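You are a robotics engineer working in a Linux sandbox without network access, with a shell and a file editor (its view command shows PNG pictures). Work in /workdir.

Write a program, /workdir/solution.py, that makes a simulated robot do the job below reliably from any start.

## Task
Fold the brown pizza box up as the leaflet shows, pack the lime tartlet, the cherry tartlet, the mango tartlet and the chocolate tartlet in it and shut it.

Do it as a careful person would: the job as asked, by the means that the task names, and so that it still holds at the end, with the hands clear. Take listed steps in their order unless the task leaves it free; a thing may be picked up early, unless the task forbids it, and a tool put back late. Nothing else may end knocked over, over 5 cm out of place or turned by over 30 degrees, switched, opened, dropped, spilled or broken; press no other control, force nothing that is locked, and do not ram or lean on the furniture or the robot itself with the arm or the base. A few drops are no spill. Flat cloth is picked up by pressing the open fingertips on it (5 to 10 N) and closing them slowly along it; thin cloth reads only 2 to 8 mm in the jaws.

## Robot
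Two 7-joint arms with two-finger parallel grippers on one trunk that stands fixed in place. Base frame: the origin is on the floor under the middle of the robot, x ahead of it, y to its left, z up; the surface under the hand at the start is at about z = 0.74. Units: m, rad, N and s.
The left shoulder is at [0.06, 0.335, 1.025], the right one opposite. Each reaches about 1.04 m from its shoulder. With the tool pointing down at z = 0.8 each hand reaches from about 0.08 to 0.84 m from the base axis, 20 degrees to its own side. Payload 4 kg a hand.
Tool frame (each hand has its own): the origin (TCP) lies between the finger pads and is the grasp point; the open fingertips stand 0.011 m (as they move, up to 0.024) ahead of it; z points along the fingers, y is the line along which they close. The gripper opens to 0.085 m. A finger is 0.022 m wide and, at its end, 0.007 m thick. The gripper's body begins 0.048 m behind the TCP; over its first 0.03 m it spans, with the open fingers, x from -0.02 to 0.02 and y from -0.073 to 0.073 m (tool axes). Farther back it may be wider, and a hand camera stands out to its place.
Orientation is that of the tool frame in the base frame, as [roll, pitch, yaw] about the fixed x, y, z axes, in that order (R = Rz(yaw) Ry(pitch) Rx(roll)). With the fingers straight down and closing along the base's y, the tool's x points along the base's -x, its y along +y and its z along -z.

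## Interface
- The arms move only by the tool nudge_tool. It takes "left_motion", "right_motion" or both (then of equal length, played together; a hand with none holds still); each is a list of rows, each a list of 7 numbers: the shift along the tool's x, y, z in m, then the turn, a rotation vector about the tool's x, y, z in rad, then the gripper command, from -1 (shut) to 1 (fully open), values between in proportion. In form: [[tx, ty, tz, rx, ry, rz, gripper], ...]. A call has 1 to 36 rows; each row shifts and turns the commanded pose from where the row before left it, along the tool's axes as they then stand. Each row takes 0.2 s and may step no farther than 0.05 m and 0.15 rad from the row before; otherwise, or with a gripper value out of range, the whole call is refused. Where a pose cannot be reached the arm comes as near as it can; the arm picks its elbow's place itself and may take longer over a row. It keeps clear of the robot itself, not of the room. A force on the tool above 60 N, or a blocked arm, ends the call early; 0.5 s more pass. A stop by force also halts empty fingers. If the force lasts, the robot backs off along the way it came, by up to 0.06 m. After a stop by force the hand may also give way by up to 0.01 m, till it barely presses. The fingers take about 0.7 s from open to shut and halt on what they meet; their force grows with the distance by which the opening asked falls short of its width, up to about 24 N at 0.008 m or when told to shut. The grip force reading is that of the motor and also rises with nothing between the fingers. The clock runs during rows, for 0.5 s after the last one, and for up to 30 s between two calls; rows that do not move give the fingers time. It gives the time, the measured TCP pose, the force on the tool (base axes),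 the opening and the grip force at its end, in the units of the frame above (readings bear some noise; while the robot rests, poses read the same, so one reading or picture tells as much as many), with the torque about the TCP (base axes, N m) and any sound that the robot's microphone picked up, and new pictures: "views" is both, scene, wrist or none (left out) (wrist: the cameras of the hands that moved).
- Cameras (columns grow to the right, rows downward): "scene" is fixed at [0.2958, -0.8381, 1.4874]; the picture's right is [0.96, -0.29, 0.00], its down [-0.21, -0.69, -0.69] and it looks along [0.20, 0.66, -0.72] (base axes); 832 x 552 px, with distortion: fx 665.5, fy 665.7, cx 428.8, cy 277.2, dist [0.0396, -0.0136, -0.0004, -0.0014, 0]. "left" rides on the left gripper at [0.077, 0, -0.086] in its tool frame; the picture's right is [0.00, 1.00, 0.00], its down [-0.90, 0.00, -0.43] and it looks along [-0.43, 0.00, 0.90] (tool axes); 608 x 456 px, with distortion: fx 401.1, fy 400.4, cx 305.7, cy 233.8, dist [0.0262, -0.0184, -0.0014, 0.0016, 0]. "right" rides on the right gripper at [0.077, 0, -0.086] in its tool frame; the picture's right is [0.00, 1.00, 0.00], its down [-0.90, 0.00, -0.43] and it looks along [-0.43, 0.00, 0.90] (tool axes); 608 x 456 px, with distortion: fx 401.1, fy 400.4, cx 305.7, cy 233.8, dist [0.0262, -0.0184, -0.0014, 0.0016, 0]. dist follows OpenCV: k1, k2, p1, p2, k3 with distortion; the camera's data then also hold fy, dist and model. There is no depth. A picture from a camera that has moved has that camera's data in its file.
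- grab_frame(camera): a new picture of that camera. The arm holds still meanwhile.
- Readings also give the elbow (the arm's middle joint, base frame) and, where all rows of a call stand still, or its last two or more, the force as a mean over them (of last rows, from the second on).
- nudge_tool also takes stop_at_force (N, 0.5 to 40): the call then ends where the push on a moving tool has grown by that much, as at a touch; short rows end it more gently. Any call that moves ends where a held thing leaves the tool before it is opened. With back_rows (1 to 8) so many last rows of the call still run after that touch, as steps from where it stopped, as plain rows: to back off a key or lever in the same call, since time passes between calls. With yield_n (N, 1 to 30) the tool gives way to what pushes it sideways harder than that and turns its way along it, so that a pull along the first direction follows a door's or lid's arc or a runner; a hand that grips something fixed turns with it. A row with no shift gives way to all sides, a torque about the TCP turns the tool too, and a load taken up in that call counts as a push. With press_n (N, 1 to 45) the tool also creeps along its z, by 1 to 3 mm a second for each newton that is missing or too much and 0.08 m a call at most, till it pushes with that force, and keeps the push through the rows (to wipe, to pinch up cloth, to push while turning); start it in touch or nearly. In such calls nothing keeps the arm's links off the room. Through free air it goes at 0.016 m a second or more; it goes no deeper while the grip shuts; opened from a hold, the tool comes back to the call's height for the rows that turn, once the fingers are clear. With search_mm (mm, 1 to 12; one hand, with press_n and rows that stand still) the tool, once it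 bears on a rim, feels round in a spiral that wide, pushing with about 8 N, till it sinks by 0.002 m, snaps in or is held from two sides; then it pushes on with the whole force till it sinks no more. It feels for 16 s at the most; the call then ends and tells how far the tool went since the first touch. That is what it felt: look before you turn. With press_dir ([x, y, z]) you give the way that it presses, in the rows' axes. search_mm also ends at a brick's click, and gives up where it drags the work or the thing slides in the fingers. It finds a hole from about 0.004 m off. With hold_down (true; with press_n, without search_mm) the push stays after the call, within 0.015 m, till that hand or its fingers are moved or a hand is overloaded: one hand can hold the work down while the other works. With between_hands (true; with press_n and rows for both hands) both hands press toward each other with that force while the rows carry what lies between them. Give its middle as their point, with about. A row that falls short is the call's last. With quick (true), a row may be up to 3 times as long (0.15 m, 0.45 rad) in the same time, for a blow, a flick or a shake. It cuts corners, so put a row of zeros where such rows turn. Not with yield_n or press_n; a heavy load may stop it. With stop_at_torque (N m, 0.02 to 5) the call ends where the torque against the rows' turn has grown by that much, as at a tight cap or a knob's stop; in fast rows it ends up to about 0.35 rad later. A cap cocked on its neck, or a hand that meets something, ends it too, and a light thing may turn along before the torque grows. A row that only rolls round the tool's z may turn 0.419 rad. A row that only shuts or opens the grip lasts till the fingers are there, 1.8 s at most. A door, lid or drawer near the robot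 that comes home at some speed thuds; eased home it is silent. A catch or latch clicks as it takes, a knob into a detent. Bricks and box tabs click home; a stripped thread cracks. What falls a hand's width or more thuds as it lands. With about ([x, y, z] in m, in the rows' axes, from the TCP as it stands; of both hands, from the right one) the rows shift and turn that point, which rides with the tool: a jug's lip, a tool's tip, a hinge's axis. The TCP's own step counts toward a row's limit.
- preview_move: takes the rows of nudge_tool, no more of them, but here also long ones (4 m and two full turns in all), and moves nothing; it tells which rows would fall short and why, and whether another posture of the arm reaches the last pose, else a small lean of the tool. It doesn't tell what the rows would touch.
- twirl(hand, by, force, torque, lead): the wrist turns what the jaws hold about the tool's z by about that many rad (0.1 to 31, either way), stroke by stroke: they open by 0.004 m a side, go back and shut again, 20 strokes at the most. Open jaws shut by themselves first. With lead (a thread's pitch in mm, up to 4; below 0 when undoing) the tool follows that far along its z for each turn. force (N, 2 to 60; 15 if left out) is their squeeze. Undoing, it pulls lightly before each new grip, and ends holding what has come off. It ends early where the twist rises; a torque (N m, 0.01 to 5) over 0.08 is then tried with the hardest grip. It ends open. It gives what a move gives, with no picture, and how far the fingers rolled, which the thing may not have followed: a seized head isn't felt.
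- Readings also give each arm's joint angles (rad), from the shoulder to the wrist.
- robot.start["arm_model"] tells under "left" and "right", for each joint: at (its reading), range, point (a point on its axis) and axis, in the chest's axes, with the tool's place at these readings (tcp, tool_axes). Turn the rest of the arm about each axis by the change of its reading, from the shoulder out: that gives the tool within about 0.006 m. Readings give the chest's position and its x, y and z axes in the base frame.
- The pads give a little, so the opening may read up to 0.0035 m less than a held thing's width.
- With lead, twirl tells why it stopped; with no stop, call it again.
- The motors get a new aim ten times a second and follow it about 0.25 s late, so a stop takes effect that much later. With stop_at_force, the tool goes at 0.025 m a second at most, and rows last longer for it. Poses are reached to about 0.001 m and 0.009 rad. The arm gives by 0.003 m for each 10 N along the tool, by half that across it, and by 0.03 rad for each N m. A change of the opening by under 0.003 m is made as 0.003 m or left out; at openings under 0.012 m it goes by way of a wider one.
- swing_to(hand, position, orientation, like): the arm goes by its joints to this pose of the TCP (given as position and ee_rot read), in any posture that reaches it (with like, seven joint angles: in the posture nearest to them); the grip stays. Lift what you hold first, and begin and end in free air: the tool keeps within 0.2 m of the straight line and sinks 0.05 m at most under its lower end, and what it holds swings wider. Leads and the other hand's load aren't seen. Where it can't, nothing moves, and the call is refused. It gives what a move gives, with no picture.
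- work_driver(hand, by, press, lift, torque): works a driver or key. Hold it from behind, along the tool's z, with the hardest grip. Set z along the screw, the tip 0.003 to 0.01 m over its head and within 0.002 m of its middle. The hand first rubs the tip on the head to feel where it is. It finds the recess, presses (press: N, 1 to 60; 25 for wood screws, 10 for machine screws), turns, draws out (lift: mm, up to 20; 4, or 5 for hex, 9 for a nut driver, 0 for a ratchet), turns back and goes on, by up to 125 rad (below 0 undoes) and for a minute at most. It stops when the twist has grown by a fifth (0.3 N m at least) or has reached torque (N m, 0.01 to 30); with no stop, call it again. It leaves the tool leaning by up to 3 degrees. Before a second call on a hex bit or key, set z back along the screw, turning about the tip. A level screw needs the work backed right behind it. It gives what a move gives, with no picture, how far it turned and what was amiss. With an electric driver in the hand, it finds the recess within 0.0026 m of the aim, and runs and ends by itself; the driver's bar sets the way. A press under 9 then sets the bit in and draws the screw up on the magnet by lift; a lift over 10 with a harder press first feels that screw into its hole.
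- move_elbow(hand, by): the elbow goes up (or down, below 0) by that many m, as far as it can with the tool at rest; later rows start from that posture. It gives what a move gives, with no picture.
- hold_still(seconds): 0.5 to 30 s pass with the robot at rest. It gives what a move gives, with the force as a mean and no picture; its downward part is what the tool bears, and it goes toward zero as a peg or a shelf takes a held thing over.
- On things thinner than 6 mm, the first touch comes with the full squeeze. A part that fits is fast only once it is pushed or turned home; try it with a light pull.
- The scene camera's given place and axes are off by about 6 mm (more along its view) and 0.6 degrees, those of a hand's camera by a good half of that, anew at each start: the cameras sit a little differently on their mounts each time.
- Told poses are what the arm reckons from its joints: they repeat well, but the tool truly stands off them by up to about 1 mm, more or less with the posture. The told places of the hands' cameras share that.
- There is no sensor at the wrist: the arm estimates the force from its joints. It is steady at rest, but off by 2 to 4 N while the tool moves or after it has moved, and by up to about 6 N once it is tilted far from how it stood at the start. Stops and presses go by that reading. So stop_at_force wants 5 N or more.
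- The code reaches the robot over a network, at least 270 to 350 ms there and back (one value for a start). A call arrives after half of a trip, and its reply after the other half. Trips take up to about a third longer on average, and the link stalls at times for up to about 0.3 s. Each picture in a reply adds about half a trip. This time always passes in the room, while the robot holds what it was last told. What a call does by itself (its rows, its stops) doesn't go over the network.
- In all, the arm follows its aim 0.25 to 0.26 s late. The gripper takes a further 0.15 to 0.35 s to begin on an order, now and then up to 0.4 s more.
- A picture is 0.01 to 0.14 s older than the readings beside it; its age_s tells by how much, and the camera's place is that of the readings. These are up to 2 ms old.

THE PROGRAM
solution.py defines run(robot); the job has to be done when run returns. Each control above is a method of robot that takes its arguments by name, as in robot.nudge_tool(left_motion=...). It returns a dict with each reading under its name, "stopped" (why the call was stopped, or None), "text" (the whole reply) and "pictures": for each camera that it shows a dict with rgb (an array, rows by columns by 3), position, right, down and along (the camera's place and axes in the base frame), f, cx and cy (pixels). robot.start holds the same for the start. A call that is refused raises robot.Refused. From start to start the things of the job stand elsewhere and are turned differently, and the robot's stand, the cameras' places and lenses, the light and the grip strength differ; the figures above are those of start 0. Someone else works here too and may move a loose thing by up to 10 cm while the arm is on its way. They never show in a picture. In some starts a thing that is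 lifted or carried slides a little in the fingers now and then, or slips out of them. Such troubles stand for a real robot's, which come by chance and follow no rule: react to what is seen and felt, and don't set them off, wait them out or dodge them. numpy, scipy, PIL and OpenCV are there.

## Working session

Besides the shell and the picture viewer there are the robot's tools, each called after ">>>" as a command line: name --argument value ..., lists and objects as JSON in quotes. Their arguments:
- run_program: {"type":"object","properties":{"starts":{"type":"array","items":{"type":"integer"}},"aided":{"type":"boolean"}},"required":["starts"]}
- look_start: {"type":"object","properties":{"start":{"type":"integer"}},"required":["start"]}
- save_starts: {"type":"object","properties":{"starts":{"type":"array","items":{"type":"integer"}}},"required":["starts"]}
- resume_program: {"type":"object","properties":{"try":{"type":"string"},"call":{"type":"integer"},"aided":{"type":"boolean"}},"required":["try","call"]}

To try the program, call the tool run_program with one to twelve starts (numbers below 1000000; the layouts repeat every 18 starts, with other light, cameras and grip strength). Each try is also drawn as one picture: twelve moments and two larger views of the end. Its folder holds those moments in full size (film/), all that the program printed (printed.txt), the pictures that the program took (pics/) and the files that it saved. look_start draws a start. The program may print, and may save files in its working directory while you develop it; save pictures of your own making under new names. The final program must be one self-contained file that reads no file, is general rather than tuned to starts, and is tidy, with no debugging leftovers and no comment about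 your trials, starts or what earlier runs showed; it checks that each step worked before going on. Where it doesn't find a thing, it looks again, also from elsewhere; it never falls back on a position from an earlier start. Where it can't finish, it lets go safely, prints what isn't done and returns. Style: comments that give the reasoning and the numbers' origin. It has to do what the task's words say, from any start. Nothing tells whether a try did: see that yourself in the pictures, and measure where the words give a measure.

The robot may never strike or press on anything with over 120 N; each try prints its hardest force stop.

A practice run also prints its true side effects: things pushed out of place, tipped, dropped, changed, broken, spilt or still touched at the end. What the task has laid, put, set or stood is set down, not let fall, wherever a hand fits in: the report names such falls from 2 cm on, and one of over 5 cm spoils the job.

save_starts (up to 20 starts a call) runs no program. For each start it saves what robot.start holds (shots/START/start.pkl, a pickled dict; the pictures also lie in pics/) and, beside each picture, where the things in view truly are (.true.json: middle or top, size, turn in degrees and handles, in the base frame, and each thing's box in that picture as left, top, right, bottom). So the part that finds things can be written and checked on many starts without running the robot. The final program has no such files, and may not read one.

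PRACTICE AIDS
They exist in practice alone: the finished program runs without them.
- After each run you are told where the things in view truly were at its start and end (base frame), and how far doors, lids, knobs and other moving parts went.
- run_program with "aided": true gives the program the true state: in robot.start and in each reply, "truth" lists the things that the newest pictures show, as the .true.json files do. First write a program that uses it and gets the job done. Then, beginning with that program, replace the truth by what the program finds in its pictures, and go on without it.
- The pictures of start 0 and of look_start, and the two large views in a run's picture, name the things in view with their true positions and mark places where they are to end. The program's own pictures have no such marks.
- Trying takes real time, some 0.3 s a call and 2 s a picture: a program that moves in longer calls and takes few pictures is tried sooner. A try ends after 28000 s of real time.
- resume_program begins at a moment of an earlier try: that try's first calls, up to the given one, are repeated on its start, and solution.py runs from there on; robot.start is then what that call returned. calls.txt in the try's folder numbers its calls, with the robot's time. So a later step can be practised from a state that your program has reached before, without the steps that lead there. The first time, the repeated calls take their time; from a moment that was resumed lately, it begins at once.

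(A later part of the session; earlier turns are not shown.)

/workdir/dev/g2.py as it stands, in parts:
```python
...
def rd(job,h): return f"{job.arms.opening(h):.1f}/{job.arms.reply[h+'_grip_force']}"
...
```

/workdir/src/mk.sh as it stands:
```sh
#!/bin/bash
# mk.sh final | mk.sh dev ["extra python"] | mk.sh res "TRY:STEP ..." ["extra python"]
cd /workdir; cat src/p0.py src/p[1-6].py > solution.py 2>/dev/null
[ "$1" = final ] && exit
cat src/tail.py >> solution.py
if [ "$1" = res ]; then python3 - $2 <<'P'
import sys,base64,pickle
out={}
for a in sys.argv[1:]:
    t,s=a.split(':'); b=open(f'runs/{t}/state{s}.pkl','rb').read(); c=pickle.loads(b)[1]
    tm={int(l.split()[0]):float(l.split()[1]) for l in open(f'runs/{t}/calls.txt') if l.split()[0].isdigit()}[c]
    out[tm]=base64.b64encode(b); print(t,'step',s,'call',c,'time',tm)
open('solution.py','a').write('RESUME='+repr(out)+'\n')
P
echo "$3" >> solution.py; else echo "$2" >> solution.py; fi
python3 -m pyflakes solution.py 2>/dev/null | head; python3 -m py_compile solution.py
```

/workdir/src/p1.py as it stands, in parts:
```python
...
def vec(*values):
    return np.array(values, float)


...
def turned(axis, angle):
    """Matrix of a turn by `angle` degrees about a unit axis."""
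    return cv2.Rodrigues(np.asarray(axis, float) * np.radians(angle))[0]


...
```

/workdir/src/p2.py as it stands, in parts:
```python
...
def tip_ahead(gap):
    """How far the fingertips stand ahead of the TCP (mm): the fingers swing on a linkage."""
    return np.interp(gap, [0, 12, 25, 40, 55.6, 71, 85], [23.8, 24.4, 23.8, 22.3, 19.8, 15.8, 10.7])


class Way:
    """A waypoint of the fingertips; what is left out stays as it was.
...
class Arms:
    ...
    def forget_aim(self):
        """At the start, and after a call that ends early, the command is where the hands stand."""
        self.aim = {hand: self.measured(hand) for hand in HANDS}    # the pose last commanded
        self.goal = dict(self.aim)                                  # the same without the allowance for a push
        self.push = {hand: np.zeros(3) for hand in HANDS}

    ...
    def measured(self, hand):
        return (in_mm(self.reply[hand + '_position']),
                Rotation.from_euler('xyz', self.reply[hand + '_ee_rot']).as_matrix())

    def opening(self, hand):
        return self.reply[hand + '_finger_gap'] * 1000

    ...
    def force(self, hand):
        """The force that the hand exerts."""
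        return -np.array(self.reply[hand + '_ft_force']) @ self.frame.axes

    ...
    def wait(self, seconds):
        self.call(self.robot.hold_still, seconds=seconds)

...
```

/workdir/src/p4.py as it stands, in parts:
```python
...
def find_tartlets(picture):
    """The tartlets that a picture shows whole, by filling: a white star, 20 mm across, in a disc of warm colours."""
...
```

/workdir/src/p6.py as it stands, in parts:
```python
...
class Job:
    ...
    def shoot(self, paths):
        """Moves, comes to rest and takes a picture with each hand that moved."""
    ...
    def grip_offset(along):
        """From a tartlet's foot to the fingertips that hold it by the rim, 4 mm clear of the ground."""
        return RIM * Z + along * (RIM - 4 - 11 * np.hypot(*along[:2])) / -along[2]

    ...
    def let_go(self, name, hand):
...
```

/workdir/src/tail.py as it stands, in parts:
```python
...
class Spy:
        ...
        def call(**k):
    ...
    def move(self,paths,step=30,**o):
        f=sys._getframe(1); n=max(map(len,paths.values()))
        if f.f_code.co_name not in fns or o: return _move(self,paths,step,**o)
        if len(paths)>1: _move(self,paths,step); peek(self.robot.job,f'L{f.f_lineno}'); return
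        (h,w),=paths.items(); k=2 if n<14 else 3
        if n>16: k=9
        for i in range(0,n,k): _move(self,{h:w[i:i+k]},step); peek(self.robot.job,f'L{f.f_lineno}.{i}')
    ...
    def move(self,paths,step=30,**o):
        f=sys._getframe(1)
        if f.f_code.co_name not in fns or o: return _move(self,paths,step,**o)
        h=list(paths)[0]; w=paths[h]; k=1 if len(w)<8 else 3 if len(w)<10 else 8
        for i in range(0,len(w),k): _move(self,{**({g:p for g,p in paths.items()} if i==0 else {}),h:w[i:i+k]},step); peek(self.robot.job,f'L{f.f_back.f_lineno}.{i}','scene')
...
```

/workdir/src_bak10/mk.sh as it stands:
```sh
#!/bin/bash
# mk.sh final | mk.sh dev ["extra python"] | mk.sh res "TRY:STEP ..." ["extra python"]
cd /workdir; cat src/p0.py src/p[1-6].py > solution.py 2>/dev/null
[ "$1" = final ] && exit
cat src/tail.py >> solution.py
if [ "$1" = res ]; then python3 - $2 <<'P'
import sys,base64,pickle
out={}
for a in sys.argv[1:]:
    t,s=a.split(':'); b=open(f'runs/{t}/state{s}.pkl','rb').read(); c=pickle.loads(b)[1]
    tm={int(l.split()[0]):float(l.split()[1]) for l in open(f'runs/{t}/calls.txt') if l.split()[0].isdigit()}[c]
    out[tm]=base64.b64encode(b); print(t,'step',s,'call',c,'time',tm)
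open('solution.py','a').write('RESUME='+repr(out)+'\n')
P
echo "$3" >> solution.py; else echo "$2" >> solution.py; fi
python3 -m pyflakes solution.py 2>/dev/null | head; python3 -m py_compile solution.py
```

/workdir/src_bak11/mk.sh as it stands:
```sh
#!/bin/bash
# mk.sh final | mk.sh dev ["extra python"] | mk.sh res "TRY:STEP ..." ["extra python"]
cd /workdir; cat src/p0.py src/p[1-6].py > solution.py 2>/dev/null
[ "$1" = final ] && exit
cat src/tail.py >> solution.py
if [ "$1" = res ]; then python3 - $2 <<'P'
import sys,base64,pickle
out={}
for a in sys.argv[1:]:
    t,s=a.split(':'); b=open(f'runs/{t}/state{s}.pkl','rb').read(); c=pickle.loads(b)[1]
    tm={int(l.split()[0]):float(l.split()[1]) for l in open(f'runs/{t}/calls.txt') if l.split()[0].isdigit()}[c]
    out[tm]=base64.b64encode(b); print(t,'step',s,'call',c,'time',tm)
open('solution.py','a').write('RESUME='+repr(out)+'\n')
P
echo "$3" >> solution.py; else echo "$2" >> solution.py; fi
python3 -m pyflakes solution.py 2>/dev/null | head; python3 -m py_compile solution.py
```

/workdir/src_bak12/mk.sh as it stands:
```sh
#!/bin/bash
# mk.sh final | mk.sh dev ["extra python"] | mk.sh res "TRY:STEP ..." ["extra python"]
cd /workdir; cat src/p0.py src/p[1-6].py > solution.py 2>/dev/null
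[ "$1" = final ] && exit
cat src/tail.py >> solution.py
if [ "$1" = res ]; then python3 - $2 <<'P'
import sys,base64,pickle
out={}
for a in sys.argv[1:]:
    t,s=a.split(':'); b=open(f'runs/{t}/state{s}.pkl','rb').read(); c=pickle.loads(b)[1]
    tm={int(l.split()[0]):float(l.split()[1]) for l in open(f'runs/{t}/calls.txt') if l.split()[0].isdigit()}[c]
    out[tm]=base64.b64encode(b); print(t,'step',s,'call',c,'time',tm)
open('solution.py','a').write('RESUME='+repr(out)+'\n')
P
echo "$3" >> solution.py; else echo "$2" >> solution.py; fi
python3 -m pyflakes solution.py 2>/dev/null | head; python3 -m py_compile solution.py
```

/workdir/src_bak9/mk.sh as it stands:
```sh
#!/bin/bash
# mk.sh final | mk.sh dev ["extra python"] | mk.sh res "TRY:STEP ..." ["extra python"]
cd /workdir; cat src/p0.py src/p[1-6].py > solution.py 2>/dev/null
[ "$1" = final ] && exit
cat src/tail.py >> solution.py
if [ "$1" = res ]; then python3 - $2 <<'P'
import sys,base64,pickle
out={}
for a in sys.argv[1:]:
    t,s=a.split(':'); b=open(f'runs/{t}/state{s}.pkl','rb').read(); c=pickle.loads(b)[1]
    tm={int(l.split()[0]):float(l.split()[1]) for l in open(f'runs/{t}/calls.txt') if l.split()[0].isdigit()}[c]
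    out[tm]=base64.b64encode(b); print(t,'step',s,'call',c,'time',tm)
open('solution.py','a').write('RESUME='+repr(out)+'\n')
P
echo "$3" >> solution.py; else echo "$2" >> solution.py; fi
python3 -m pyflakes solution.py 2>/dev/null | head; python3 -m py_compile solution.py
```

```bash
cd /workdir; cat > dev/g3.py <<'P'
import random
def raw(job,h,gaps,**o):
    "rows that do not move at all"
    a=job.arms; a.call(a.robot.nudge_tool,**{h+'_motion':[[0,0,0,0,0,0,g/42.5-1] for g in gaps]},**o); a.gap[h]=gaps[-1]
    if a.reply['stopped']: a.forget_aim(); return '!'
    return ''
def mv(job,h,ways,**o):
    try: job.arms.move({h:ways},**o); return ''
    except Trouble: return '!'
def still(*gaps):
    def f(job,h,t,d):
        mv(job,h,[Way(t+3*Z,gap=63,rows=3),Way(t-(tip_ahead(gaps[-1]+d)-tip_ahead(gaps[0]+d))*job.arms.goal[h][1][:,2],gap=gaps[0]+d,rows=3),Way(rows=2)])
        return raw(job,h,[g+d for g in gaps[1:] for _ in range(3)]+[gaps[-1]+d]*2)
    return f
def high(by,*gaps):
    return lambda job,h,t,d: still(*gaps)(job,h,t+by*Z,d)
def brake(P,g0,g):
    def f(job,h,t,d):
        t0=t*vec(1,1,0)
        mv(job,h,[Way(t+3*Z,gap=63,rows=3),Way(t,gap=g0+d,rows=3),Way(t0,push=-P*Z,rows=4),Way(rows=2)])
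        o='(F%.0f'%job.arms.force(h)[2]+raw(job,h,[g+d]*4); o+=' '+rd(job,h)+')'
        return o+mv(job,h,[Way(t0,rows=8),Way(t,rows=2)])
    return f
def compare(strats,n,names=('cherry','mango','lime')):
    def fn(job,h,name,t):
        if name not in names: return ''
        a=job.arms; side=a.measured(h)[1][:,1]; seq=[]; d=0
        for _ in range(n):
            order=list(strats); random.shuffle(order)
            for key in order:
                o=strats[key](job,h,t+side*random.uniform(-1.2,1.2),d); r=[rd(job,h)]
                a.wait(0.5); r.append(rd(job,h)); g,F=a.opening(h),a.reply[h+'_grip_force']
                seq.append(f'{key}{d:+.0f}:{o}'+(r[0]+'>' if abs(float(r[0].split('/')[0])-g)>.5 or abs(float(r[0].split('/')[1])-F)>1.5 else '')+r[1])
                if F<0.7: d-=1.5
                elif g<53: d=min(d,round(g+{'lime':.2}.get(name,.4)*F-52.3+0.4))
                if d<-5: return '\n   '+' '.join(seq)
        return '\n   '+' '.join(seq)
    return fn
P
src/mk.sh dev "$(cat dev/g2.py dev/g3.py; echo "EXP=experiment(compare({'s50':still(60,50),'c49':still(58,55,52,49),'c50':still(59,56,53,50),'hi':high(10,60,49.5),'br':brake(9,58,49.5)},4))")"
```

```text
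(no output)
```

>>> run_program --starts '[241,247,250,240]' --aided false

```text
start 241: the program ran to its end; ended at 352 s after 136 calls; force stops 0; side effects: tartlet broken; tartlet broken; picture: runs/097_start241/film.png
truly, at the start (base frame, m): brown pizza box middle [0.612, -0.091, 0.741], turned -18.0 degrees; lime tartlet middle [0.529, 0.313, 0.755], turned -98.0 degrees; brown pizza box inside top [0.612, -0.089, 0.743], turned -18.0 degrees; cherry tartlet middle [0.615, -0.412, 0.755], turned 63.0 degrees; mango tartlet middle [0.789, 0.321, 0.755], turned -4.0 degrees; chocolate tartlet middle [0.737, -0.52, 0.755], turned -149.0 degrees; brown pizza box inner wall middle [0.559, -0.25, 0.741], turned to 0.0 degrees (shut 90.0, open 0.0); brown pizza box left front ear middle [0.467, -0.17, 0.741], turned to 0.0 degrees (shut 90.0, open 0.0); brown pizza box wall top middle [0.567, -0.227, 0.741], turned to 0.0 degrees (shut 90.0, open 0.0); brown pizza box front wall middle [0.575, -0.203, 0.741], turned to -0.0 degrees (shut 90.0, open 0.0); brown pizza box left back ear middle [0.541, 0.056, 0.741], turned to 0.0 degrees (shut 90.0, open 0.0); brown pizza box left lid wing middle [0.586, 0.164, 0.741], turned to 0.0 degrees (shut 90.0, open 0.0); brown pizza box left side middle [0.504, -0.056, 0.741], turned to 0.0 degrees (shut 90.0, open 0.0); brown pizza box right front ear middle [0.681, -0.241, 0.741], turned to 0.0 degrees (shut 90.0, open 0.0); brown pizza box back wall middle [0.649, 0.021, 0.741], turned to -0.0 degrees (shut 90.0, open 0.0); brown pizza box lid middle [0.684, 0.129, 0.741], turned to 0.0 degrees (shut 90.0, open 0.0)
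truly, at the end (base frame, m): brown pizza box middle [0.612, -0.091, 0.741], turned -18.0 degrees; lime tartlet middle [0.531, 0.313, 0.755], turned -102.0 degrees; brown pizza box inside top [0.612, -0.089, 0.743], turned -18.0 degrees; cherry tartlet middle [0.616, -0.413, 0.755], turned 56.0 degrees; mango tartlet middle [0.791, 0.321, 0.755], turned -6.0 degrees; chocolate tartlet middle [0.737, -0.52, 0.755], turned -149.0 degrees; brown pizza box lid flap middle [0.718, 0.232, 0.741], turned to 0.0 degrees (shut 90.0, open 0.0); brown pizza box lid middle [0.684, 0.129, 0.741], turned to 0.0 degrees (shut 90.0, open 0.0); brown pizza box right lid wing middle [0.783, 0.099, 0.741], turned to 0.0 degrees (shut 90.0, open 0.0); brown pizza box left lid wing middle [0.586, 0.164, 0.741], turned to 0.0 degrees (shut 90.0, open 0.0); brown pizza box right front ear middle [0.681, -0.241, 0.741], turned to 0.0 degrees (shut 90.0, open 0.0); brown pizza box inner wall middle [0.559, -0.25, 0.741], turned to 0.0 degrees (shut 90.0, open 0.0); brown pizza box back wall middle [0.649, 0.021, 0.741], turned to -0.0 degrees (shut 90.0, open 0.0); brown pizza box right back ear middle [0.756, -0.015, 0.741], turned to 0.0 degrees (shut 90.0, open 0.0); brown pizza box wall top middle [0.567, -0.227, 0.741], turned to 0.0 degrees (shut 90.0, open 0.0); brown pizza box front wall middle [0.575, -0.203, 0.741], turned to -0.0 degrees (shut 90.0, open 0.0)
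truly, parts that move: brown pizza box inner wall turns from 90 (shut) to 0 (open) degrees: 0 at the start, 0 to 0 on the way, 0 at the end; brown pizza box left front ear turns from 90 (shut) to 0 (open) degrees: 0 at the start, 0 to 0 on the way, 0 at the end; brown pizza box wall top turns from 90 (shut) to 0 (open) degrees: 0 at the start, 0 to 0 on the way, 0 at the end; brown pizza box front wall turns from 90 (shut) to 0 (open) degrees: -0 at the start, -0 to -0 on the way, -0 at the end; brown pizza box left back ear turns from 90 (shut) to 0 (open) degrees: 0 at the start, 0 to 0 on the way, 0 at the end; brown pizza box left lid wing turns from 90 (shut) to 0 (open) degrees: 0 at the start, 0 to 0 on the way, 0 at the end; brown pizza box left side turns from 90 (shut) to 0 (open) degrees: 0 at the start, 0 to 0 on the way, 0 at the end; brown pizza box right front ear turns from 90 (shut) to 0 (open) degrees: 0 at the start, 0 to 0 on the way, 0 at the end

start 247: the program ran to its end; ended at 464 s after 180 calls; force stops 0; side effects: tartlet broken; tartlet broken; picture: runs/097_start247/film.png
truly, at the start (base frame, m): brown pizza box middle [0.594, 0.038, 0.741], turned 21.0 degrees; lime tartlet middle [0.524, 0.456, 0.755], turned 36.0 degrees; brown pizza box inside top [0.593, 0.039, 0.743], turned 21.0 degrees; cherry tartlet middle [0.521, -0.352, 0.755], turned 170.0 degrees; mango tartlet middle [0.764, 0.333, 0.755], turned -83.0 degrees; chocolate tartlet middle [0.637, -0.342, 0.755], turned -146.0 degrees; brown pizza box lid middle [0.51, 0.253, 0.741], turned to 0.0 degrees (shut 90.0, open 0.0); brown pizza box lid flap middle [0.471, 0.354, 0.741], turned to 0.0 degrees (shut 90.0, open 0.0); brown pizza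 box left lid wing middle [0.412, 0.218, 0.741], turned to 0.0 degrees (shut 90.0, open 0.0); brown pizza box right lid wing middle [0.606, 0.293, 0.741], turned to 0.0 degrees (shut 90.0, open 0.0); brown pizza box back wall middle [0.551, 0.148, 0.741], turned to -0.0 degrees (shut 90.0, open 0.0); brown pizza box left back ear middle [0.446, 0.106, 0.741], turned to 0.0 degrees (shut 90.0, open 0.0); brown pizza box left front ear middle [0.532, -0.116, 0.741], turned to 0.0 degrees (shut 90.0, open 0.0); brown pizza box right back ear middle [0.656, 0.188, 0.741], turned to 0.0 degrees (shut 90.0, open 0.0); brown pizza box inner wall middle [0.654, -0.119, 0.741], turned to 0.0 degrees (shut 90.0, open 0.0); brown pizza box wall top middle [0.646, -0.096, 0.741], turned to 0.0 degrees (shut 90.0, open 0.0)
truly, at the end (base frame, m): brown pizza box middle [0.594, 0.038, 0.741], turned 21.0 degrees; brown pizza box inside top [0.593, 0.039, 0.743], turned 21.0 degrees; cherry tartlet middle [0.526, -0.353, 0.755], turned 169.0 degrees; mango tartlet middle [0.765, 0.332, 0.755], turned -80.0 degrees; chocolate tartlet middle [0.637, -0.342, 0.755], turned -146.0 degrees; brown pizza box right lid wing middle [0.606, 0.293, 0.741], turned to 0.0 degrees (shut 90.0, open 0.0); brown pizza box right back ear middle [0.656, 0.188, 0.741], turned to 0.0 degrees (shut 90.0, open 0.0); brown pizza box inner wall middle [0.654, -0.119, 0.741], turned to 0.0 degrees (shut 90.0, open 0.0); brown pizza box wall top middle [0.646, -0.096, 0.741], turned to 0.0 degrees (shut 90.0, open 0.0); brown pizza box left front ear middle [0.532, -0.116, 0.741], turned to 0.0 degrees (shut 90.0, open 0.0); brown pizza box right side middle [0.699, 0.078, 0.741], turned to 0.0 degrees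 (shut 90.0, open 0.0); brown pizza box lid middle [0.51, 0.253, 0.741], turned to 0.0 degrees (shut 90.0, open 0.0); brown pizza box front wall middle [0.637, -0.073, 0.741], turned to -0.0 degrees (shut 90.0, open 0.0); brown pizza box back wall middle [0.551, 0.148, 0.741], turned to -0.0 degrees (shut 90.0, open 0.0); box leaflet middle [0.874, 0.047, 0.873], turned -83.0 degrees; brown pizza box right front ear middle [0.743, -0.034, 0.741], turned to 0.0 degrees (shut 90.0, open 0.0)
truly, parts that move: brown pizza box lid turns from 90 (shut) to 0 (open) degrees: 0 at the start, 0 to 0 on the way, 0 at the end; brown pizza box lid flap turns from 90 (shut) to 0 (open) degrees: 0 at the start, 0 to 0 on the way, 0 at the end; brown pizza box left lid wing turns from 90 (shut) to 0 (open) degrees: 0 at the start, 0 to 0 on the way, 0 at the end; brown pizza box right lid wing turns from 90 (shut) to 0 (open) degrees: 0 at the start, 0 to 0 on the way, 0 at the end; brown pizza box back wall turns from 90 (shut) to 0 (open) degrees: -0 at the start, -0 to -0 on the way, -0 at the end; brown pizza box left back ear turns from 90 (shut) to 0 (open) degrees: 0 at the start, 0 to 0 on the way, 0 at the end; brown pizza box left front ear turns from 90 (shut) to 0 (open) degrees: 0 at the start, 0 to 0 on the way, 0 at the end; brown pizza box right back ear turns from 90 (shut) to 0 (open) degrees: 0 at the start, 0 to 0 on the way, 0 at the end

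start 250: the program ran to its end; ended at 477 s after 190 calls; force stops 0; side effects: tartlet broken; tartlet broken; picture: runs/097_start250/film.png
truly, at the start (base frame, m): brown pizza box middle [0.542, -0.037, 0.741], turned -16.0 degrees; lime tartlet middle [0.396, 0.157, 0.755], turned -148.0 degrees; brown pizza box inside top [0.543, -0.035, 0.743], turned -16.0 degrees; cherry tartlet middle [0.442, -0.383, 0.755], turned 96.0 degrees; mango tartlet middle [0.639, 0.377, 0.755], turned -12.0 degrees; chocolate tartlet middle [0.523, -0.318, 0.755], turned -8.0 degrees; brown pizza box inner wall middle [0.496, -0.198, 0.741], turned to 0.0 degrees (shut 90.0, open 0.0); brown pizza box wall top middle [0.503, -0.175, 0.741], turned to 0.0 degrees (shut 90.0, open 0.0); brown pizza box front wall middle [0.51, -0.151, 0.741], turned to -0.0 degrees (shut 90.0, open 0.0); brown pizza box right front ear middle [0.618, -0.184, 0.741], turned to 0.0 degrees (shut 90.0, open 0.0); brown pizza box left front ear middle [0.401, -0.122, 0.741], turned to 0.0 degrees (shut 90.0, open 0.0); brown pizza box right side middle [0.651, -0.068, 0.741], turned to 0.0 degrees (shut 90.0, open 0.0); brown pizza box left back ear middle [0.466, 0.107, 0.741], turned to 0.0 degrees (shut 90.0, open 0.0); brown pizza box left side middle [0.434, -0.006, 0.741], turned to 0.0 degrees (shut 90.0, open 0.0); brown pizza box left lid wing middle [0.507, 0.217, 0.741], turned to 0.0 degrees (shut 90.0, open 0.0); brown pizza box back wall middle [0.575, 0.077, 0.741], turned to -0.0 degrees (shut 90.0, open 0.0)
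truly, at the end (base frame, m): brown pizza box middle [0.542, -0.037, 0.741], turned -16.0 degrees; brown pizza box inside top [0.543, -0.035, 0.743], turned -16.0 degrees; cherry tartlet middle [0.444, -0.382, 0.755], turned 101.0 degrees; mango tartlet middle [0.732, 0.399, 0.755], turned -12.0 degrees; chocolate tartlet middle [0.523, -0.318, 0.755], turned -8.0 degrees; brown pizza box inner wall middle [0.496, -0.198, 0.741], turned to 0.0 degrees (shut 90.0, open 0.0); brown pizza box wall top middle [0.503, -0.175, 0.741], turned to 0.0 degrees (shut 90.0, open 0.0); brown pizza box lid flap middle [0.636, 0.29, 0.741], turned to 0.0 degrees (shut 90.0, open 0.0); brown pizza box right front ear middle [0.618, -0.184, 0.741], turned to 0.0 degrees (shut 90.0, open 0.0); brown pizza box front wall middle [0.51, -0.151, 0.741], turned to -0.0 degrees (shut 90.0, open 0.0); brown pizza box left front ear middle [0.401, -0.122, 0.741], turned to 0.0 degrees (shut 90.0, open 0.0); brown pizza box right lid wing middle [0.707, 0.159, 0.741], turned to 0.0 degrees (shut 90.0, open 0.0); brown pizza box lid middle [0.606, 0.185, 0.741], turned to 0.0 degrees (shut 90.0, open 0.0); brown pizza box right side middle [0.651, -0.068, 0.741], turned to 0.0 degrees (shut 90.0, open 0.0); brown pizza box left lid wing middle [0.507, 0.217, 0.741], turned to 0.0 degrees (shut 90.0, open 0.0); brown pizza box left side middle [0.434, -0.006, 0.741], turned to 0.0 degrees (shut 90.0, open 0.0)
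truly, parts that move: brown pizza box inner wall turns from 90 (shut) to 0 (open) degrees: 0 at the start, 0 to 0 on the way, 0 at the end; brown pizza box wall top turns from 90 (shut) to 0 (open) degrees: 0 at the start, 0 to 0 on the way, 0 at the end; brown pizza box front wall turns from 90 (shut) to 0 (open) degrees: -0 at the start, -0 to -0 on the way, -0 at the end; brown pizza box right front ear turns from 90 (shut) to 0 (open) degrees: 0 at the start, 0 to 0 on the way, 0 at the end; brown pizza box left front ear turns from 90 (shut) to 0 (open) degrees: 0 at the start, 0 to 0 on the way, 0 at the end; brown pizza box right side turns from 90 (shut) to 0 (open) degrees: 0 at the start, 0 to 0 on the way, 0 at the end; brown pizza box left back ear turns from 90 (shut) to 0 (open) degrees: 0 at the start, 0 to 0 on the way, 0 at the end; brown pizza box left side turns from 90 (shut) to 0 (open) degrees: 0 at the start, 0 to 0 on the way, 0 at the end

start 240: the program ran to its end; ended at 554 s after 215 calls; force stops 0; side effects: tartlet broken; picture: runs/097_start240/film.png
truly, at the start (base frame, m): brown pizza box middle [0.609, -0.133, 0.741], turned 5.0 degrees; lime tartlet middle [0.512, 0.276, 0.755], turned 56.0 degrees; brown pizza box inside top [0.609, -0.131, 0.743], turned 5.0 degrees; cherry tartlet middle [0.546, -0.415, 0.755], turned -139.0 degrees; mango tartlet middle [0.709, 0.263, 0.755], turned 47.0 degrees; chocolate tartlet middle [0.675, -0.465, 0.755], turned -177.0 degrees; brown pizza box left lid wing middle [0.484, 0.091, 0.741], turned to 0.0 degrees (shut 90.0, open 0.0); brown pizza box left front ear middle [0.508, -0.263, 0.741], turned to 0.0 degrees (shut 90.0, open 0.0); brown pizza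 box lid middle [0.588, 0.097, 0.741], turned to 0.0 degrees (shut 90.0, open 0.0); brown pizza box lid flap middle [0.578, 0.205, 0.741], turned to 0.0 degrees (shut 90.0, open 0.0); brown pizza box left side middle [0.497, -0.143, 0.741], turned to 0.0 degrees (shut 90.0, open 0.0); brown pizza box back wall middle [0.598, -0.015, 0.741], turned to -0.0 degrees (shut 90.0, open 0.0); brown pizza box left back ear middle [0.486, -0.026, 0.741], turned to 0.0 degrees (shut 90.0, open 0.0); brown pizza box front wall middle [0.62, -0.251, 0.741], turned to -0.0 degrees (shut 90.0, open 0.0); brown pizza box wall top middle [0.623, -0.275, 0.741], turned to 0.0 degrees (shut 90.0, open 0.0); brown pizza box right lid wing middle [0.691, 0.11, 0.741], turned to 0.0 degrees (shut 90.0, open 0.0)
truly, at the end (base frame, m): brown pizza box middle [0.609, -0.133, 0.741], turned 5.0 degrees; lime tartlet middle [0.514, 0.278, 0.755], turned 57.0 degrees; mango tartlet middle [0.709, 0.263, 0.755], turned 56.0 degrees; chocolate tartlet middle [0.675, -0.465, 0.755], turned -177.0 degrees; brown pizza box lid flap middle [0.578, 0.205, 0.741], turned to 0.0 degrees (shut 90.0, open 0.0); brown pizza box right lid wing middle [0.691, 0.11, 0.741], turned to 0.0 degrees (shut 90.0, open 0.0); brown pizza box inner wall middle [0.625, -0.3, 0.741], turned to 0.0 degrees (shut 90.0, open 0.0); brown pizza box lid middle [0.588, 0.097, 0.741], turned to 0.0 degrees (shut 90.0, open 0.0); brown pizza box right back ear middle [0.711, -0.005, 0.741], turned to 0.0 degrees (shut 90.0, open 0.0); brown pizza box left lid wing middle [0.484, 0.091, 0.741], turned to 0.0 degrees (shut 90.0, open 0.0); brown pizza box back wall middle [0.598, -0.015, 0.741], turned to -0.0 degrees (shut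 90.0, open 0.0); brown pizza box right side middle [0.722, -0.122, 0.741], turned to 0.0 degrees (shut 90.0, open 0.0); box leaflet middle [0.937, -0.21, 0.873], turned -107.0 degrees; brown pizza box left back ear middle [0.486, -0.026, 0.741], turned to 0.0 degrees (shut 90.0, open 0.0); brown pizza box left side middle [0.497, -0.143, 0.741], turned to 0.0 degrees (shut 90.0, open 0.0)
truly, parts that move: brown pizza box left lid wing turns from 90 (shut) to 0 (open) degrees: 0 at the start, 0 to 0 on the way, 0 at the end; brown pizza box left front ear turns from 90 (shut) to 0 (open) degrees: 0 at the start, 0 to 0 on the way, 0 at the end; brown pizza box lid turns from 90 (shut) to 0 (open) degrees: 0 at the start, 0 to 0 on the way, 0 at the end; brown pizza box lid flap turns from 90 (shut) to 0 (open) degrees: 0 at the start, 0 to 0 on the way, 0 at the end; brown pizza box left side turns from 90 (shut) to 0 (open) degrees: 0 at the start, 0 to 0 on the way, 0 at the end; brown pizza box back wall turns from 90 (shut) to 0 (open) degrees: -0 at the start, -0 to -0 on the way, -0 at the end; brown pizza box left back ear turns from 90 (shut) to 0 (open) degrees: 0 at the start, 0 to 0 on the way, 0 at the end; brown pizza box front wall turns from 90 (shut) to 0 (open) degrees: -0 at the start, -0 to -0 on the way, -0 at the end
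```

```bash
cd /workdir; for d in runs/097_*; do echo $d; grep -E "RES|^   [a-z]" $d/log.txt | grep -v choc | cut -c1-900; done
```

```text
runs/097_start240
[74] RES lime l lean0 
   c49+0:50.8/6.0 hi+0:51.2/4.9 c50+0:!51.5/3.2>53.1/0.0 br-2:(F-8 50.8/7.7)50.5/6.7 s50-2:50.8/6.4 s50-2:50.8/6.1 br-2:(F-0 50.5/7.0)50.5/6.6 c49-2:50.5/8.6 hi-2:50.8/8.4 c50-2:50.8/6.5 s50-2:50.8/6.6 c49-2:50.5/8.6 hi-2:50.5/9.2 br-2:(F-8 50.8/8.8)50.5/7.0 c50-2:50.8/5.9 s50-2:50.8/5.6 br-2:(F-9 50.8/8.9)50.5/7.0 hi-2:50.8/9.1 c49-2:50.5/7.8 c50-2:50.8/6.0
[139] RES cher r lean0 
   c49+0:!50.2/2.0>49.5/1.5 br-2:(F-10 49.5/5.2)48.8/3.2 c50-2:49.2/2.2 s50-2:49.2/2.5 hi-2:49.2/3.4 hi-2:49.2/2.6 s50-2:!48.8/0.9 c50-3:47.5/3.2 br-3:(F-10 48.5/6.5)47.5/3.5 c49-3:47.2/4.4 c49-3:!56.1/0.1>50.2/0.0 c50-4:!50.2/1.9>46.5/1.8 s50-5:45.9/1.7 br-5:(F-9 45.9/6.9)!45.5/3.6 hi-5:45.9/3.0 hi-5:45.9/2.8 c49-5:44.6/0.4>45.2/3.1 c50-5:!54.5/0.0>45.9/1.4 s50-5:45.5/2.2
[208] RES mang l lean0 
   c50+0:51.2/4.0 hi+0:51.5/3.9 c49+0:50.2/8.2>50.5/4.1 s50+0:51.2/2.7 br+0:(F-10 51.2/7.4)51.2/2.3 hi+0:51.2/3.0 br+0:(F-12 51.2/3.4)50.8/3.1 c49+0:50.5/4.4 c50+0:50.8/3.3 s50+0:51.2/1.7 hi+0:50.8/3.3 br+0:(F-13 51.5/7.0)50.8/2.6 s50+0:51.2/1.9 c49+0:50.5/3.6 c50+0:!52.5/1.8>50.5/0.2 c49-2:!48.5/4.8>47.5/3.4 hi-3:47.9/3.5 c50-3:!57.1/0.1>47.9/1.5 s50-3:47.9/2.8 br-3:(F-11 47.9/5.8)47.2/4.0
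runs/097_start241
[74] RES lime l lean0 
   br+0:(F-9 51.7/7.5)51.1/5.0 c50+0:!59.9/0.1>52.0/0.2 hi-2:50.8/9.0 s50-2:50.8/5.6 c49-2:50.4/9.4 hi-2:50.8/7.6 c50-2:!51.1/6.4>50.4/6.3 c49-2:50.4/9.3 br-2:(F-8 50.4/9.7)50.4/8.7 s50-2:50.8/5.5 hi-2:50.4/9.3 c50-2:50.8/6.4 s50-2:50.4/7.8 c49-2:50.4/9.5 br-2:(F-7 50.4/10.8)50.4/7.7 s50-2:50.8/5.3 c50-2:50.8/6.7 br-2:(F-7 50.8/9.6)50.4/8.2 c49-2:50.4/9.0 hi-2:50.4/10.0
[105] RES cher r lean0 
   s50+0:51.1/3.8 br+0:(F-11 51.7/7.2)50.8/3.7 c50+0:51.1/2.6 hi+0:!50.0/0.0 c49-2:!48.1/1.3 s50-3:46.8/3.1 c50-4:46.8/3.8 c49-4:!45.5/0.6
[129] RES mang l lean10 
   s50+0:!50.4/0.1 br-2:(F-11 49.1/5.6)48.4/2.5 c50-2:48.8/1.3 hi-3:47.5/3.9 c49-3:!46.4/0.1 c50-4:46.1/0.6
runs/097_start247
[74] RES lime l lean0 
   hi+0:51.6/4.7 c49+0:51.2/4.9 c50+0:51.2/4.7 br+0:(F-12 49.6/0.1)51.2/3.8 s50+0:!51.6/2.8>52.0/0.0 c49-2:50.4/8.6 c50-2:50.8/6.2 br-2:(F-9 50.4/8.0)50.4/8.3 hi-2:50.8/8.0 s50-2:50.4/7.1 s50-2:50.8/6.8 hi-2:50.8/7.9 br-2:(F-10 50.8/10.5)50.4/8.1 c50-2:50.8/5.8 c49-2:50.0/9.4 hi-2:50.4/9.3 c50-2:50.8/6.1 br-2:(F-12 50.4/7.3)50.4/6.8 s50-2:50.4/7.0 c49-2:50.0/8.1
[143] RES cher r lean0 
   c50+0:50.4/3.5 br+0:(F-11 51.2/6.2)50.4/3.3 c49+0:!50.0/1.3 hi-1:!57.6/1.3>49.6/1.3 s50-2:!48.8/1.1 c49-3:!48.0/0.1>46.8/3.8 s50-4:46.8/3.4 hi-4:46.8/4.0 br-4:(F-9 47.2/6.0)46.8/3.1 c50-4:!48.4/1.8>46.8/1.2 br-5:(F-10 46.4/7.5)46.4/4.1 c50-5:46.4/4.0 hi-5:!46.8/3.6>45.6/4.2 s50-5:46.0/2.4 c49-5:!46.0/0.1>45.2/4.3 s50-5:!46.0/1.5 hi-5:45.2/4.1 c50-5:46.0/2.0 c49-5:44.8/4.4 br-5:(F-12 44.4/10.8)45.2/3.1
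[173] RES mang l lean5 
   hi+0:51.2/3.5 s50+0:51.2/3.4 c50+0:!50.8/0.2 br-2:(F-10 50.0/5.4)49.2/2.4 c49-2:!48.0/1.0 c50-3:46.8/2.7 c49-4:!49.2/0.1>46.0/1.6 s50-5:!48.4/1.3>45.6/1.4
runs/097_start250
[74] RES lime l lean0 
   c50+0:!52.0/3.4>54.8/2.4 br+0:(F-9 51.6/7.3)51.2/4.6 c49+0:50.8/4.9 hi+0:51.2/4.3 s50+0:51.2/3.7 c50+0:50.8/4.9 c49+0:!50.8/5.7 hi+0:51.2/4.3 s50+0:51.2/3.7 br+0:(F-9 51.6/5.5)51.2/4.5 s50+0:!56.8/2.0>51.6/2.8 c49+0:!50.8/6.3 c50+0:50.8/5.2 hi+0:51.2/5.0 br+0:(F-8 51.2/8.7)!51.6/3.7>54.4/2.3 c49+0:50.8/5.3 s50+0:50.8/4.9 br+0:(F-8 51.6/8.9)!48.8/26.5>51.6/0.1 hi-2:50.4/10.1 c50-2:50.8/5.2
[111] RES cher r lean0 
   hi+0:51.2/3.2 br+0:(F-8 50.0/4.0)49.6/3.7 c49-1:!55.6/1.9>48.8/0.5 s50-2:48.0/1.4 c50-3:48.0/2.2 br-3:(F-10 46.8/6.1)46.4/5.2 c49-3:47.2/3.2 s50-3:!49.6/0.1>47.2/0.9 hi-4:46.0/3.4 c50-5:!46.4/0.1
[182] RES mang l lean0 
   hi+0:!59.6/0.0>50.4/1.2 s50-1:!49.2/1.1 br-2:(F-8 48.8/6.4)48.4/3.4 c49-2:48.0/4.5 c50-2:48.4/3.9 s50-2:48.8/2.1 c49-2:!48.4/0.2>44.8/21.1 hi-2:48.4/0.9 br-3:(F-7 47.6/5.7)47.2/3.2 c50-3:47.6/2.3 br-3:(F-7! 46.0/5.8)46.0/5.4 s50-4:46.8/4.0 hi-4:47.2/4.2 c50-4:46.8/3.2 c49-4:!46.0/2.3 c49-5:44.8/5.1 s50-5:!46.0/1.8 br-5:(F-8 46.0/5.7)45.6/3.0 c50-5:!47.6/2.5>46.0/2.1 hi-5:46.0/2.6
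```

```bash
cd /workdir; cat > dev/g4.py <<'P'
def brake(P,g0,g,rows=12):
    def f(job,h,t,d):
        t0=t*vec(1,1,0); a=job.arms
        mv(job,h,[Way(t+3*Z,gap=63,rows=3),Way(t,gap=g0+d,rows=3),Way(t0,push=-P*Z,rows=5),Way(rows=2)])
        o='(F%.0f,%.0f'%(a.force(h)[2],a.opening(h))+raw(job,h,[g+d]*4); o+=' '+rd(job,h)+')'
        return o+mv(job,h,[Way(t0,rows=rows),Way(t,rows=3)])
    return f
def series(job,h,name,t,strats,n,adapt=True):
    a=job.arms; side=a.measured(h)[1][:,1]; seq=[]; d=0
    for _ in range(n):
        order=list(strats); random.shuffle(order)
        for key in order:
            o=strats[key](job,h,t+side*random.uniform(-1.2,1.2),d); r=[rd(job,h)]
            a.wait(0.5); r.append(rd(job,h)); g,F=a.opening(h),a.reply[h+'_grip_force']
            seq.append(f'{key}{d or ""}:{o}'+(r[0]+'>' if abs(float(r[0].split('/')[0])-g)>.5 or abs(float(r[0].split('/')[1])-F)>1.5 else '')+r[1])
            if adapt and name!='lime':
                if F<0.7: d-=1.5
                elif g<53: d=min(d,round(g+.4*F-52.3+0.4))
                if d<-4: return '\n   '+' '.join(seq)
    return '\n   '+' '.join(seq)
def two(first,n1,second,n2):
    def fn(job,h,name,t):
        if name=='chocolate': return ''
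        o=series(job,h,name,t,first,n1)
        if name=='lime' or not second: return o
        a=job.arms; job.let_go(name,h); p=job.tartlets[name]; along=a.goal[h][1][:,2]; cam=turned(Z,90 if h=='left' else -90)@-X; off=job.grip_offset(along)
        seen=find_tartlets(job.shoot({h:[Way(p+off+60*Z,along,cam,85)]})[0]).get(name,p)
        a.move({h:[Way(seen+off+48*Z,gap=70,rows=3)]}); a.move({h:[Way(seen+off)]},stop_at_force=8)
        return o+series(job,h,name,seen+off,second,n2,False)
    return fn
P
src/mk.sh dev "$(cat dev/g2.py dev/g3.py dev/g4.py; echo "EXP=experiment(two({'a':brake(20,57,49.5),'b':brake(32,57,49),'c':brake(20,57,48)},4,{'d':still(62,46)},6))")"
```

```text
(no output)
```

>>> run_program --starts '[241,247,250]' --aided false

```text
start 241: the program ran to its end; ended at 464 s after 161 calls; force stops 0; side effects: tartlet broken; tartlet broken; picture: runs/098_start241/film.png
truly, at the start (base frame, m): brown pizza box middle [0.612, -0.091, 0.741], turned -18.0 degrees; lime tartlet middle [0.529, 0.313, 0.755], turned -98.0 degrees; brown pizza box inside top [0.612, -0.089, 0.743], turned -18.0 degrees; cherry tartlet middle [0.615, -0.412, 0.755], turned 63.0 degrees; mango tartlet middle [0.789, 0.321, 0.755], turned -4.0 degrees; chocolate tartlet middle [0.737, -0.52, 0.755], turned -149.0 degrees; brown pizza box inner wall middle [0.559, -0.25, 0.741], turned to 0.0 degrees (shut 90.0, open 0.0); brown pizza box left front ear middle [0.467, -0.17, 0.741], turned to 0.0 degrees (shut 90.0, open 0.0); brown pizza box wall top middle [0.567, -0.227, 0.741], turned to 0.0 degrees (shut 90.0, open 0.0); brown pizza box front wall middle [0.575, -0.203, 0.741], turned to -0.0 degrees (shut 90.0, open 0.0);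 brown pizza box left back ear middle [0.541, 0.056, 0.741], turned to 0.0 degrees (shut 90.0, open 0.0); brown pizza box left lid wing middle [0.586, 0.164, 0.741], turned to 0.0 degrees (shut 90.0, open 0.0); brown pizza box left side middle [0.504, -0.056, 0.741], turned to 0.0 degrees (shut 90.0, open 0.0); brown pizza box right front ear middle [0.681, -0.241, 0.741], turned to 0.0 degrees (shut 90.0, open 0.0); brown pizza box back wall middle [0.649, 0.021, 0.741], turned to -0.0 degrees (shut 90.0, open 0.0); brown pizza box lid middle [0.684, 0.129, 0.741], turned to 0.0 degrees (shut 90.0, open 0.0)
truly, at the end (base frame, m): brown pizza box middle [0.612, -0.091, 0.741], turned -18.0 degrees; lime tartlet middle [0.532, 0.316, 0.755], turned -101.0 degrees; brown pizza box inside top [0.612, -0.089, 0.743], turned -18.0 degrees; cherry tartlet middle [0.616, -0.414, 0.755], turned 56.0 degrees; mango tartlet middle [0.791, 0.322, 0.755], turned -11.0 degrees; chocolate tartlet middle [0.737, -0.52, 0.755], turned -149.0 degrees; brown pizza box lid flap middle [0.718, 0.232, 0.741], turned to 0.0 degrees (shut 90.0, open 0.0); brown pizza box lid middle [0.684, 0.129, 0.741], turned to 0.0 degrees (shut 90.0, open 0.0); brown pizza box right lid wing middle [0.783, 0.099, 0.741], turned to 0.0 degrees (shut 90.0, open 0.0); brown pizza box left lid wing middle [0.586, 0.164, 0.741], turned to 0.0 degrees (shut 90.0, open 0.0); brown pizza box right front ear middle [0.681, -0.241, 0.741], turned to 0.0 degrees (shut 90.0, open 0.0); brown pizza box inner wall middle [0.559, -0.25, 0.741], turned to 0.0 degrees (shut 90.0, open 0.0); brown pizza box back wall middle [0.649, 0.021, 0.741], turned to -0.0 degrees (shut 90.0, open 0.0); brown pizza box right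 back ear middle [0.756, -0.015, 0.741], turned to 0.0 degrees (shut 90.0, open 0.0); brown pizza box wall top middle [0.567, -0.227, 0.741], turned to 0.0 degrees (shut 90.0, open 0.0); brown pizza box front wall middle [0.575, -0.203, 0.741], turned to -0.0 degrees (shut 90.0, open 0.0)
truly, parts that move: brown pizza box inner wall turns from 90 (shut) to 0 (open) degrees: 0 at the start, 0 to 0 on the way, 0 at the end; brown pizza box left front ear turns from 90 (shut) to 0 (open) degrees: 0 at the start, 0 to 0 on the way, 0 at the end; brown pizza box wall top turns from 90 (shut) to 0 (open) degrees: 0 at the start, 0 to 0 on the way, 0 at the end; brown pizza box front wall turns from 90 (shut) to 0 (open) degrees: -0 at the start, -0 to -0 on the way, -0 at the end; brown pizza box left back ear turns from 90 (shut) to 0 (open) degrees: 0 at the start, 0 to 0 on the way, 0 at the end; brown pizza box left lid wing turns from 90 (shut) to 0 (open) degrees: 0 at the start, 0 to 0 on the way, 0 at the end; brown pizza box left side turns from 90 (shut) to 0 (open) degrees: 0 at the start, 0 to 0 on the way, 0 at the end; brown pizza box right front ear turns from 90 (shut) to 0 (open) degrees: 0 at the start, 0 to 0 on the way, 0 at the end

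start 247: the program ran to its end; ended at 539 s after 185 calls; force stops 0; side effects: tartlet broken; tartlet broken; picture: runs/098_start247/film.png
truly, at the start (base frame, m): brown pizza box middle [0.594, 0.038, 0.741], turned 21.0 degrees; lime tartlet middle [0.524, 0.456, 0.755], turned 36.0 degrees; brown pizza box inside top [0.593, 0.039, 0.743], turned 21.0 degrees; cherry tartlet middle [0.521, -0.352, 0.755], turned 170.0 degrees; mango tartlet middle [0.764, 0.333, 0.755], turned -83.0 degrees; chocolate tartlet middle [0.637, -0.342, 0.755], turned -146.0 degrees; brown pizza box lid middle [0.51, 0.253, 0.741], turned to 0.0 degrees (shut 90.0, open 0.0); brown pizza box lid flap middle [0.471, 0.354, 0.741], turned to 0.0 degrees (shut 90.0, open 0.0); brown pizza box left lid wing middle [0.412, 0.218, 0.741], turned to 0.0 degrees (shut 90.0, open 0.0); brown pizza box right lid wing middle [0.606, 0.293, 0.741], turned to 0.0 degrees (shut 90.0, open 0.0); brown pizza box back wall middle [0.551, 0.148, 0.741], turned to -0.0 degrees (shut 90.0, open 0.0); brown pizza box left back ear middle [0.446, 0.106, 0.741], turned to 0.0 degrees (shut 90.0, open 0.0); brown pizza box left front ear middle [0.532, -0.116, 0.741], turned to 0.0 degrees (shut 90.0, open 0.0); brown pizza box right back ear middle [0.656, 0.188, 0.741], turned to 0.0 degrees (shut 90.0, open 0.0); brown pizza box inner wall middle [0.654, -0.119, 0.741], turned to 0.0 degrees (shut 90.0, open 0.0); brown pizza box wall top middle [0.646, -0.096, 0.741], turned to 0.0 degrees (shut 90.0, open 0.0)
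truly, at the end (base frame, m): brown pizza box middle [0.594, 0.038, 0.741], turned 21.0 degrees; brown pizza box inside top [0.593, 0.039, 0.743], turned 21.0 degrees; cherry tartlet middle [0.539, -0.351, 0.755], turned 169.0 degrees; mango tartlet middle [0.771, 0.331, 0.755], turned -78.0 degrees; chocolate tartlet middle [0.637, -0.342, 0.755], turned -146.0 degrees; brown pizza box right lid wing middle [0.606, 0.293, 0.741], turned to 0.0 degrees (shut 90.0, open 0.0); brown pizza box right back ear middle [0.656, 0.188, 0.741], turned to 0.0 degrees (shut 90.0, open 0.0); brown pizza box inner wall middle [0.654, -0.119, 0.741], turned to 0.0 degrees (shut 90.0, open 0.0); brown pizza box wall top middle [0.646, -0.096, 0.741], turned to 0.0 degrees (shut 90.0, open 0.0); brown pizza box left front ear middle [0.532, -0.116, 0.741], turned to 0.0 degrees (shut 90.0, open 0.0); brown pizza box right side middle [0.699, 0.078, 0.741], turned to 0.0 degrees (shut 90.0, open 0.0); brown pizza box front wall middle [0.637, -0.073, 0.741], turned to -0.0 degrees (shut 90.0, open 0.0); brown pizza box lid middle [0.51, 0.253, 0.741], turned to 0.0 degrees (shut 90.0, open 0.0); brown pizza box back wall middle [0.551, 0.148, 0.741], turned to -0.0 degrees (shut 90.0, open 0.0); box leaflet middle [0.874, 0.047, 0.873], turned -83.0 degrees; brown pizza box right front ear middle [0.743, -0.034, 0.741], turned to 0.0 degrees (shut 90.0, open 0.0)
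truly, parts that move: brown pizza box lid turns from 90 (shut) to 0 (open) degrees: 0 at the start, 0 to 0 on the way, 0 at the end; brown pizza box lid flap turns from 90 (shut) to 0 (open) degrees: 0 at the start, 0 to 0 on the way, 0 at the end; brown pizza box left lid wing turns from 90 (shut) to 0 (open) degrees: 0 at the start, 0 to 0 on the way, 0 at the end; brown pizza box right lid wing turns from 90 (shut) to 0 (open) degrees: 0 at the start, 0 to 0 on the way, 0 at the end; brown pizza box back wall turns from 90 (shut) to 0 (open) degrees: -0 at the start, -0 to -0 on the way, -0 at the end; brown pizza box left back ear turns from 90 (shut) to 0 (open) degrees: 0 at the start, 0 to 0 on the way, 0 at the end; brown pizza box left front ear turns from 90 (shut) to 0 (open) degrees: 0 at the start, 0 to 0 on the way, 0 at the end; brown pizza box right back ear turns from 90 (shut) to 0 (open) degrees: 0 at the start, 0 to 0 on the way, 0 at the end

start 250: the program ran to its end; ended at 474 s after 165 calls; force stops 0; side effects: tartlet broken; tartlet broken; picture: runs/098_start250/film.png
truly, at the start (base frame, m): brown pizza box middle [0.542, -0.037, 0.741], turned -16.0 degrees; lime tartlet middle [0.396, 0.157, 0.755], turned -148.0 degrees; brown pizza box inside top [0.543, -0.035, 0.743], turned -16.0 degrees; cherry tartlet middle [0.442, -0.383, 0.755], turned 96.0 degrees; mango tartlet middle [0.639, 0.377, 0.755], turned -12.0 degrees; chocolate tartlet middle [0.523, -0.318, 0.755], turned -8.0 degrees; brown pizza box inner wall middle [0.496, -0.198, 0.741], turned to 0.0 degrees (shut 90.0, open 0.0); brown pizza box wall top middle [0.503, -0.175, 0.741], turned to 0.0 degrees (shut 90.0, open 0.0); brown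 pizza box front wall middle [0.51, -0.151, 0.741], turned to -0.0 degrees (shut 90.0, open 0.0); brown pizza box right front ear middle [0.618, -0.184, 0.741], turned to 0.0 degrees (shut 90.0, open 0.0); brown pizza box left front ear middle [0.401, -0.122, 0.741], turned to 0.0 degrees (shut 90.0, open 0.0); brown pizza box right side middle [0.651, -0.068, 0.741], turned to 0.0 degrees (shut 90.0, open 0.0); brown pizza box left back ear middle [0.466, 0.107, 0.741], turned to 0.0 degrees (shut 90.0, open 0.0); brown pizza box left side middle [0.434, -0.006, 0.741], turned to 0.0 degrees (shut 90.0, open 0.0); brown pizza box left lid wing middle [0.507, 0.217, 0.741], turned to 0.0 degrees (shut 90.0, open 0.0); brown pizza box back wall middle [0.575, 0.077, 0.741], turned to -0.0 degrees (shut 90.0, open 0.0)
truly, at the end (base frame, m): brown pizza box middle [0.542, -0.037, 0.741], turned -16.0 degrees; brown pizza box inside top [0.543, -0.035, 0.743], turned -16.0 degrees; cherry tartlet middle [0.446, -0.383, 0.755], turned 102.0 degrees; mango tartlet middle [0.644, 0.375, 0.755], turned -12.0 degrees; chocolate tartlet middle [0.523, -0.318, 0.755], turned -8.0 degrees; brown pizza box lid flap middle [0.636, 0.29, 0.741], turned to 0.0 degrees (shut 90.0, open 0.0); brown pizza box inner wall middle [0.496, -0.198, 0.741], turned to 0.0 degrees (shut 90.0, open 0.0); brown pizza box wall top middle [0.503, -0.175, 0.741], turned to 0.0 degrees (shut 90.0, open 0.0); brown pizza box right front ear middle [0.618, -0.184, 0.741], turned to 0.0 degrees (shut 90.0, open 0.0); brown pizza box front wall middle [0.51, -0.151, 0.741], turned to -0.0 degrees (shut 90.0, open 0.0); brown pizza box lid middle [0.606, 0.185, 0.741], turned to 0.0 degrees (shut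 90.0, open 0.0); brown pizza box left lid wing middle [0.507, 0.217, 0.741], turned to 0.0 degrees (shut 90.0, open 0.0); brown pizza box right lid wing middle [0.707, 0.159, 0.741], turned to 0.0 degrees (shut 90.0, open 0.0); brown pizza box left front ear middle [0.401, -0.122, 0.741], turned to 0.0 degrees (shut 90.0, open 0.0); brown pizza box right side middle [0.651, -0.068, 0.741], turned to 0.0 degrees (shut 90.0, open 0.0); brown pizza box back wall middle [0.575, 0.077, 0.741], turned to -0.0 degrees (shut 90.0, open 0.0)
truly, parts that move: brown pizza box inner wall turns from 90 (shut) to 0 (open) degrees: 0 at the start, 0 to 0 on the way, 0 at the end; brown pizza box wall top turns from 90 (shut) to 0 (open) degrees: 0 at the start, 0 to 0 on the way, 0 at the end; brown pizza box front wall turns from 90 (shut) to 0 (open) degrees: -0 at the start, -0 to -0 on the way, -0 at the end; brown pizza box right front ear turns from 90 (shut) to 0 (open) degrees: 0 at the start, 0 to 0 on the way, 0 at the end; brown pizza box left front ear turns from 90 (shut) to 0 (open) degrees: 0 at the start, 0 to 0 on the way, 0 at the end; brown pizza box right side turns from 90 (shut) to 0 (open) degrees: 0 at the start, 0 to 0 on the way, 0 at the end; brown pizza box left back ear turns from 90 (shut) to 0 (open) degrees: 0 at the start, 0 to 0 on the way, 0 at the end; brown pizza box left side turns from 90 (shut) to 0 (open) degrees: 0 at the start, 0 to 0 on the way, 0 at the end
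```

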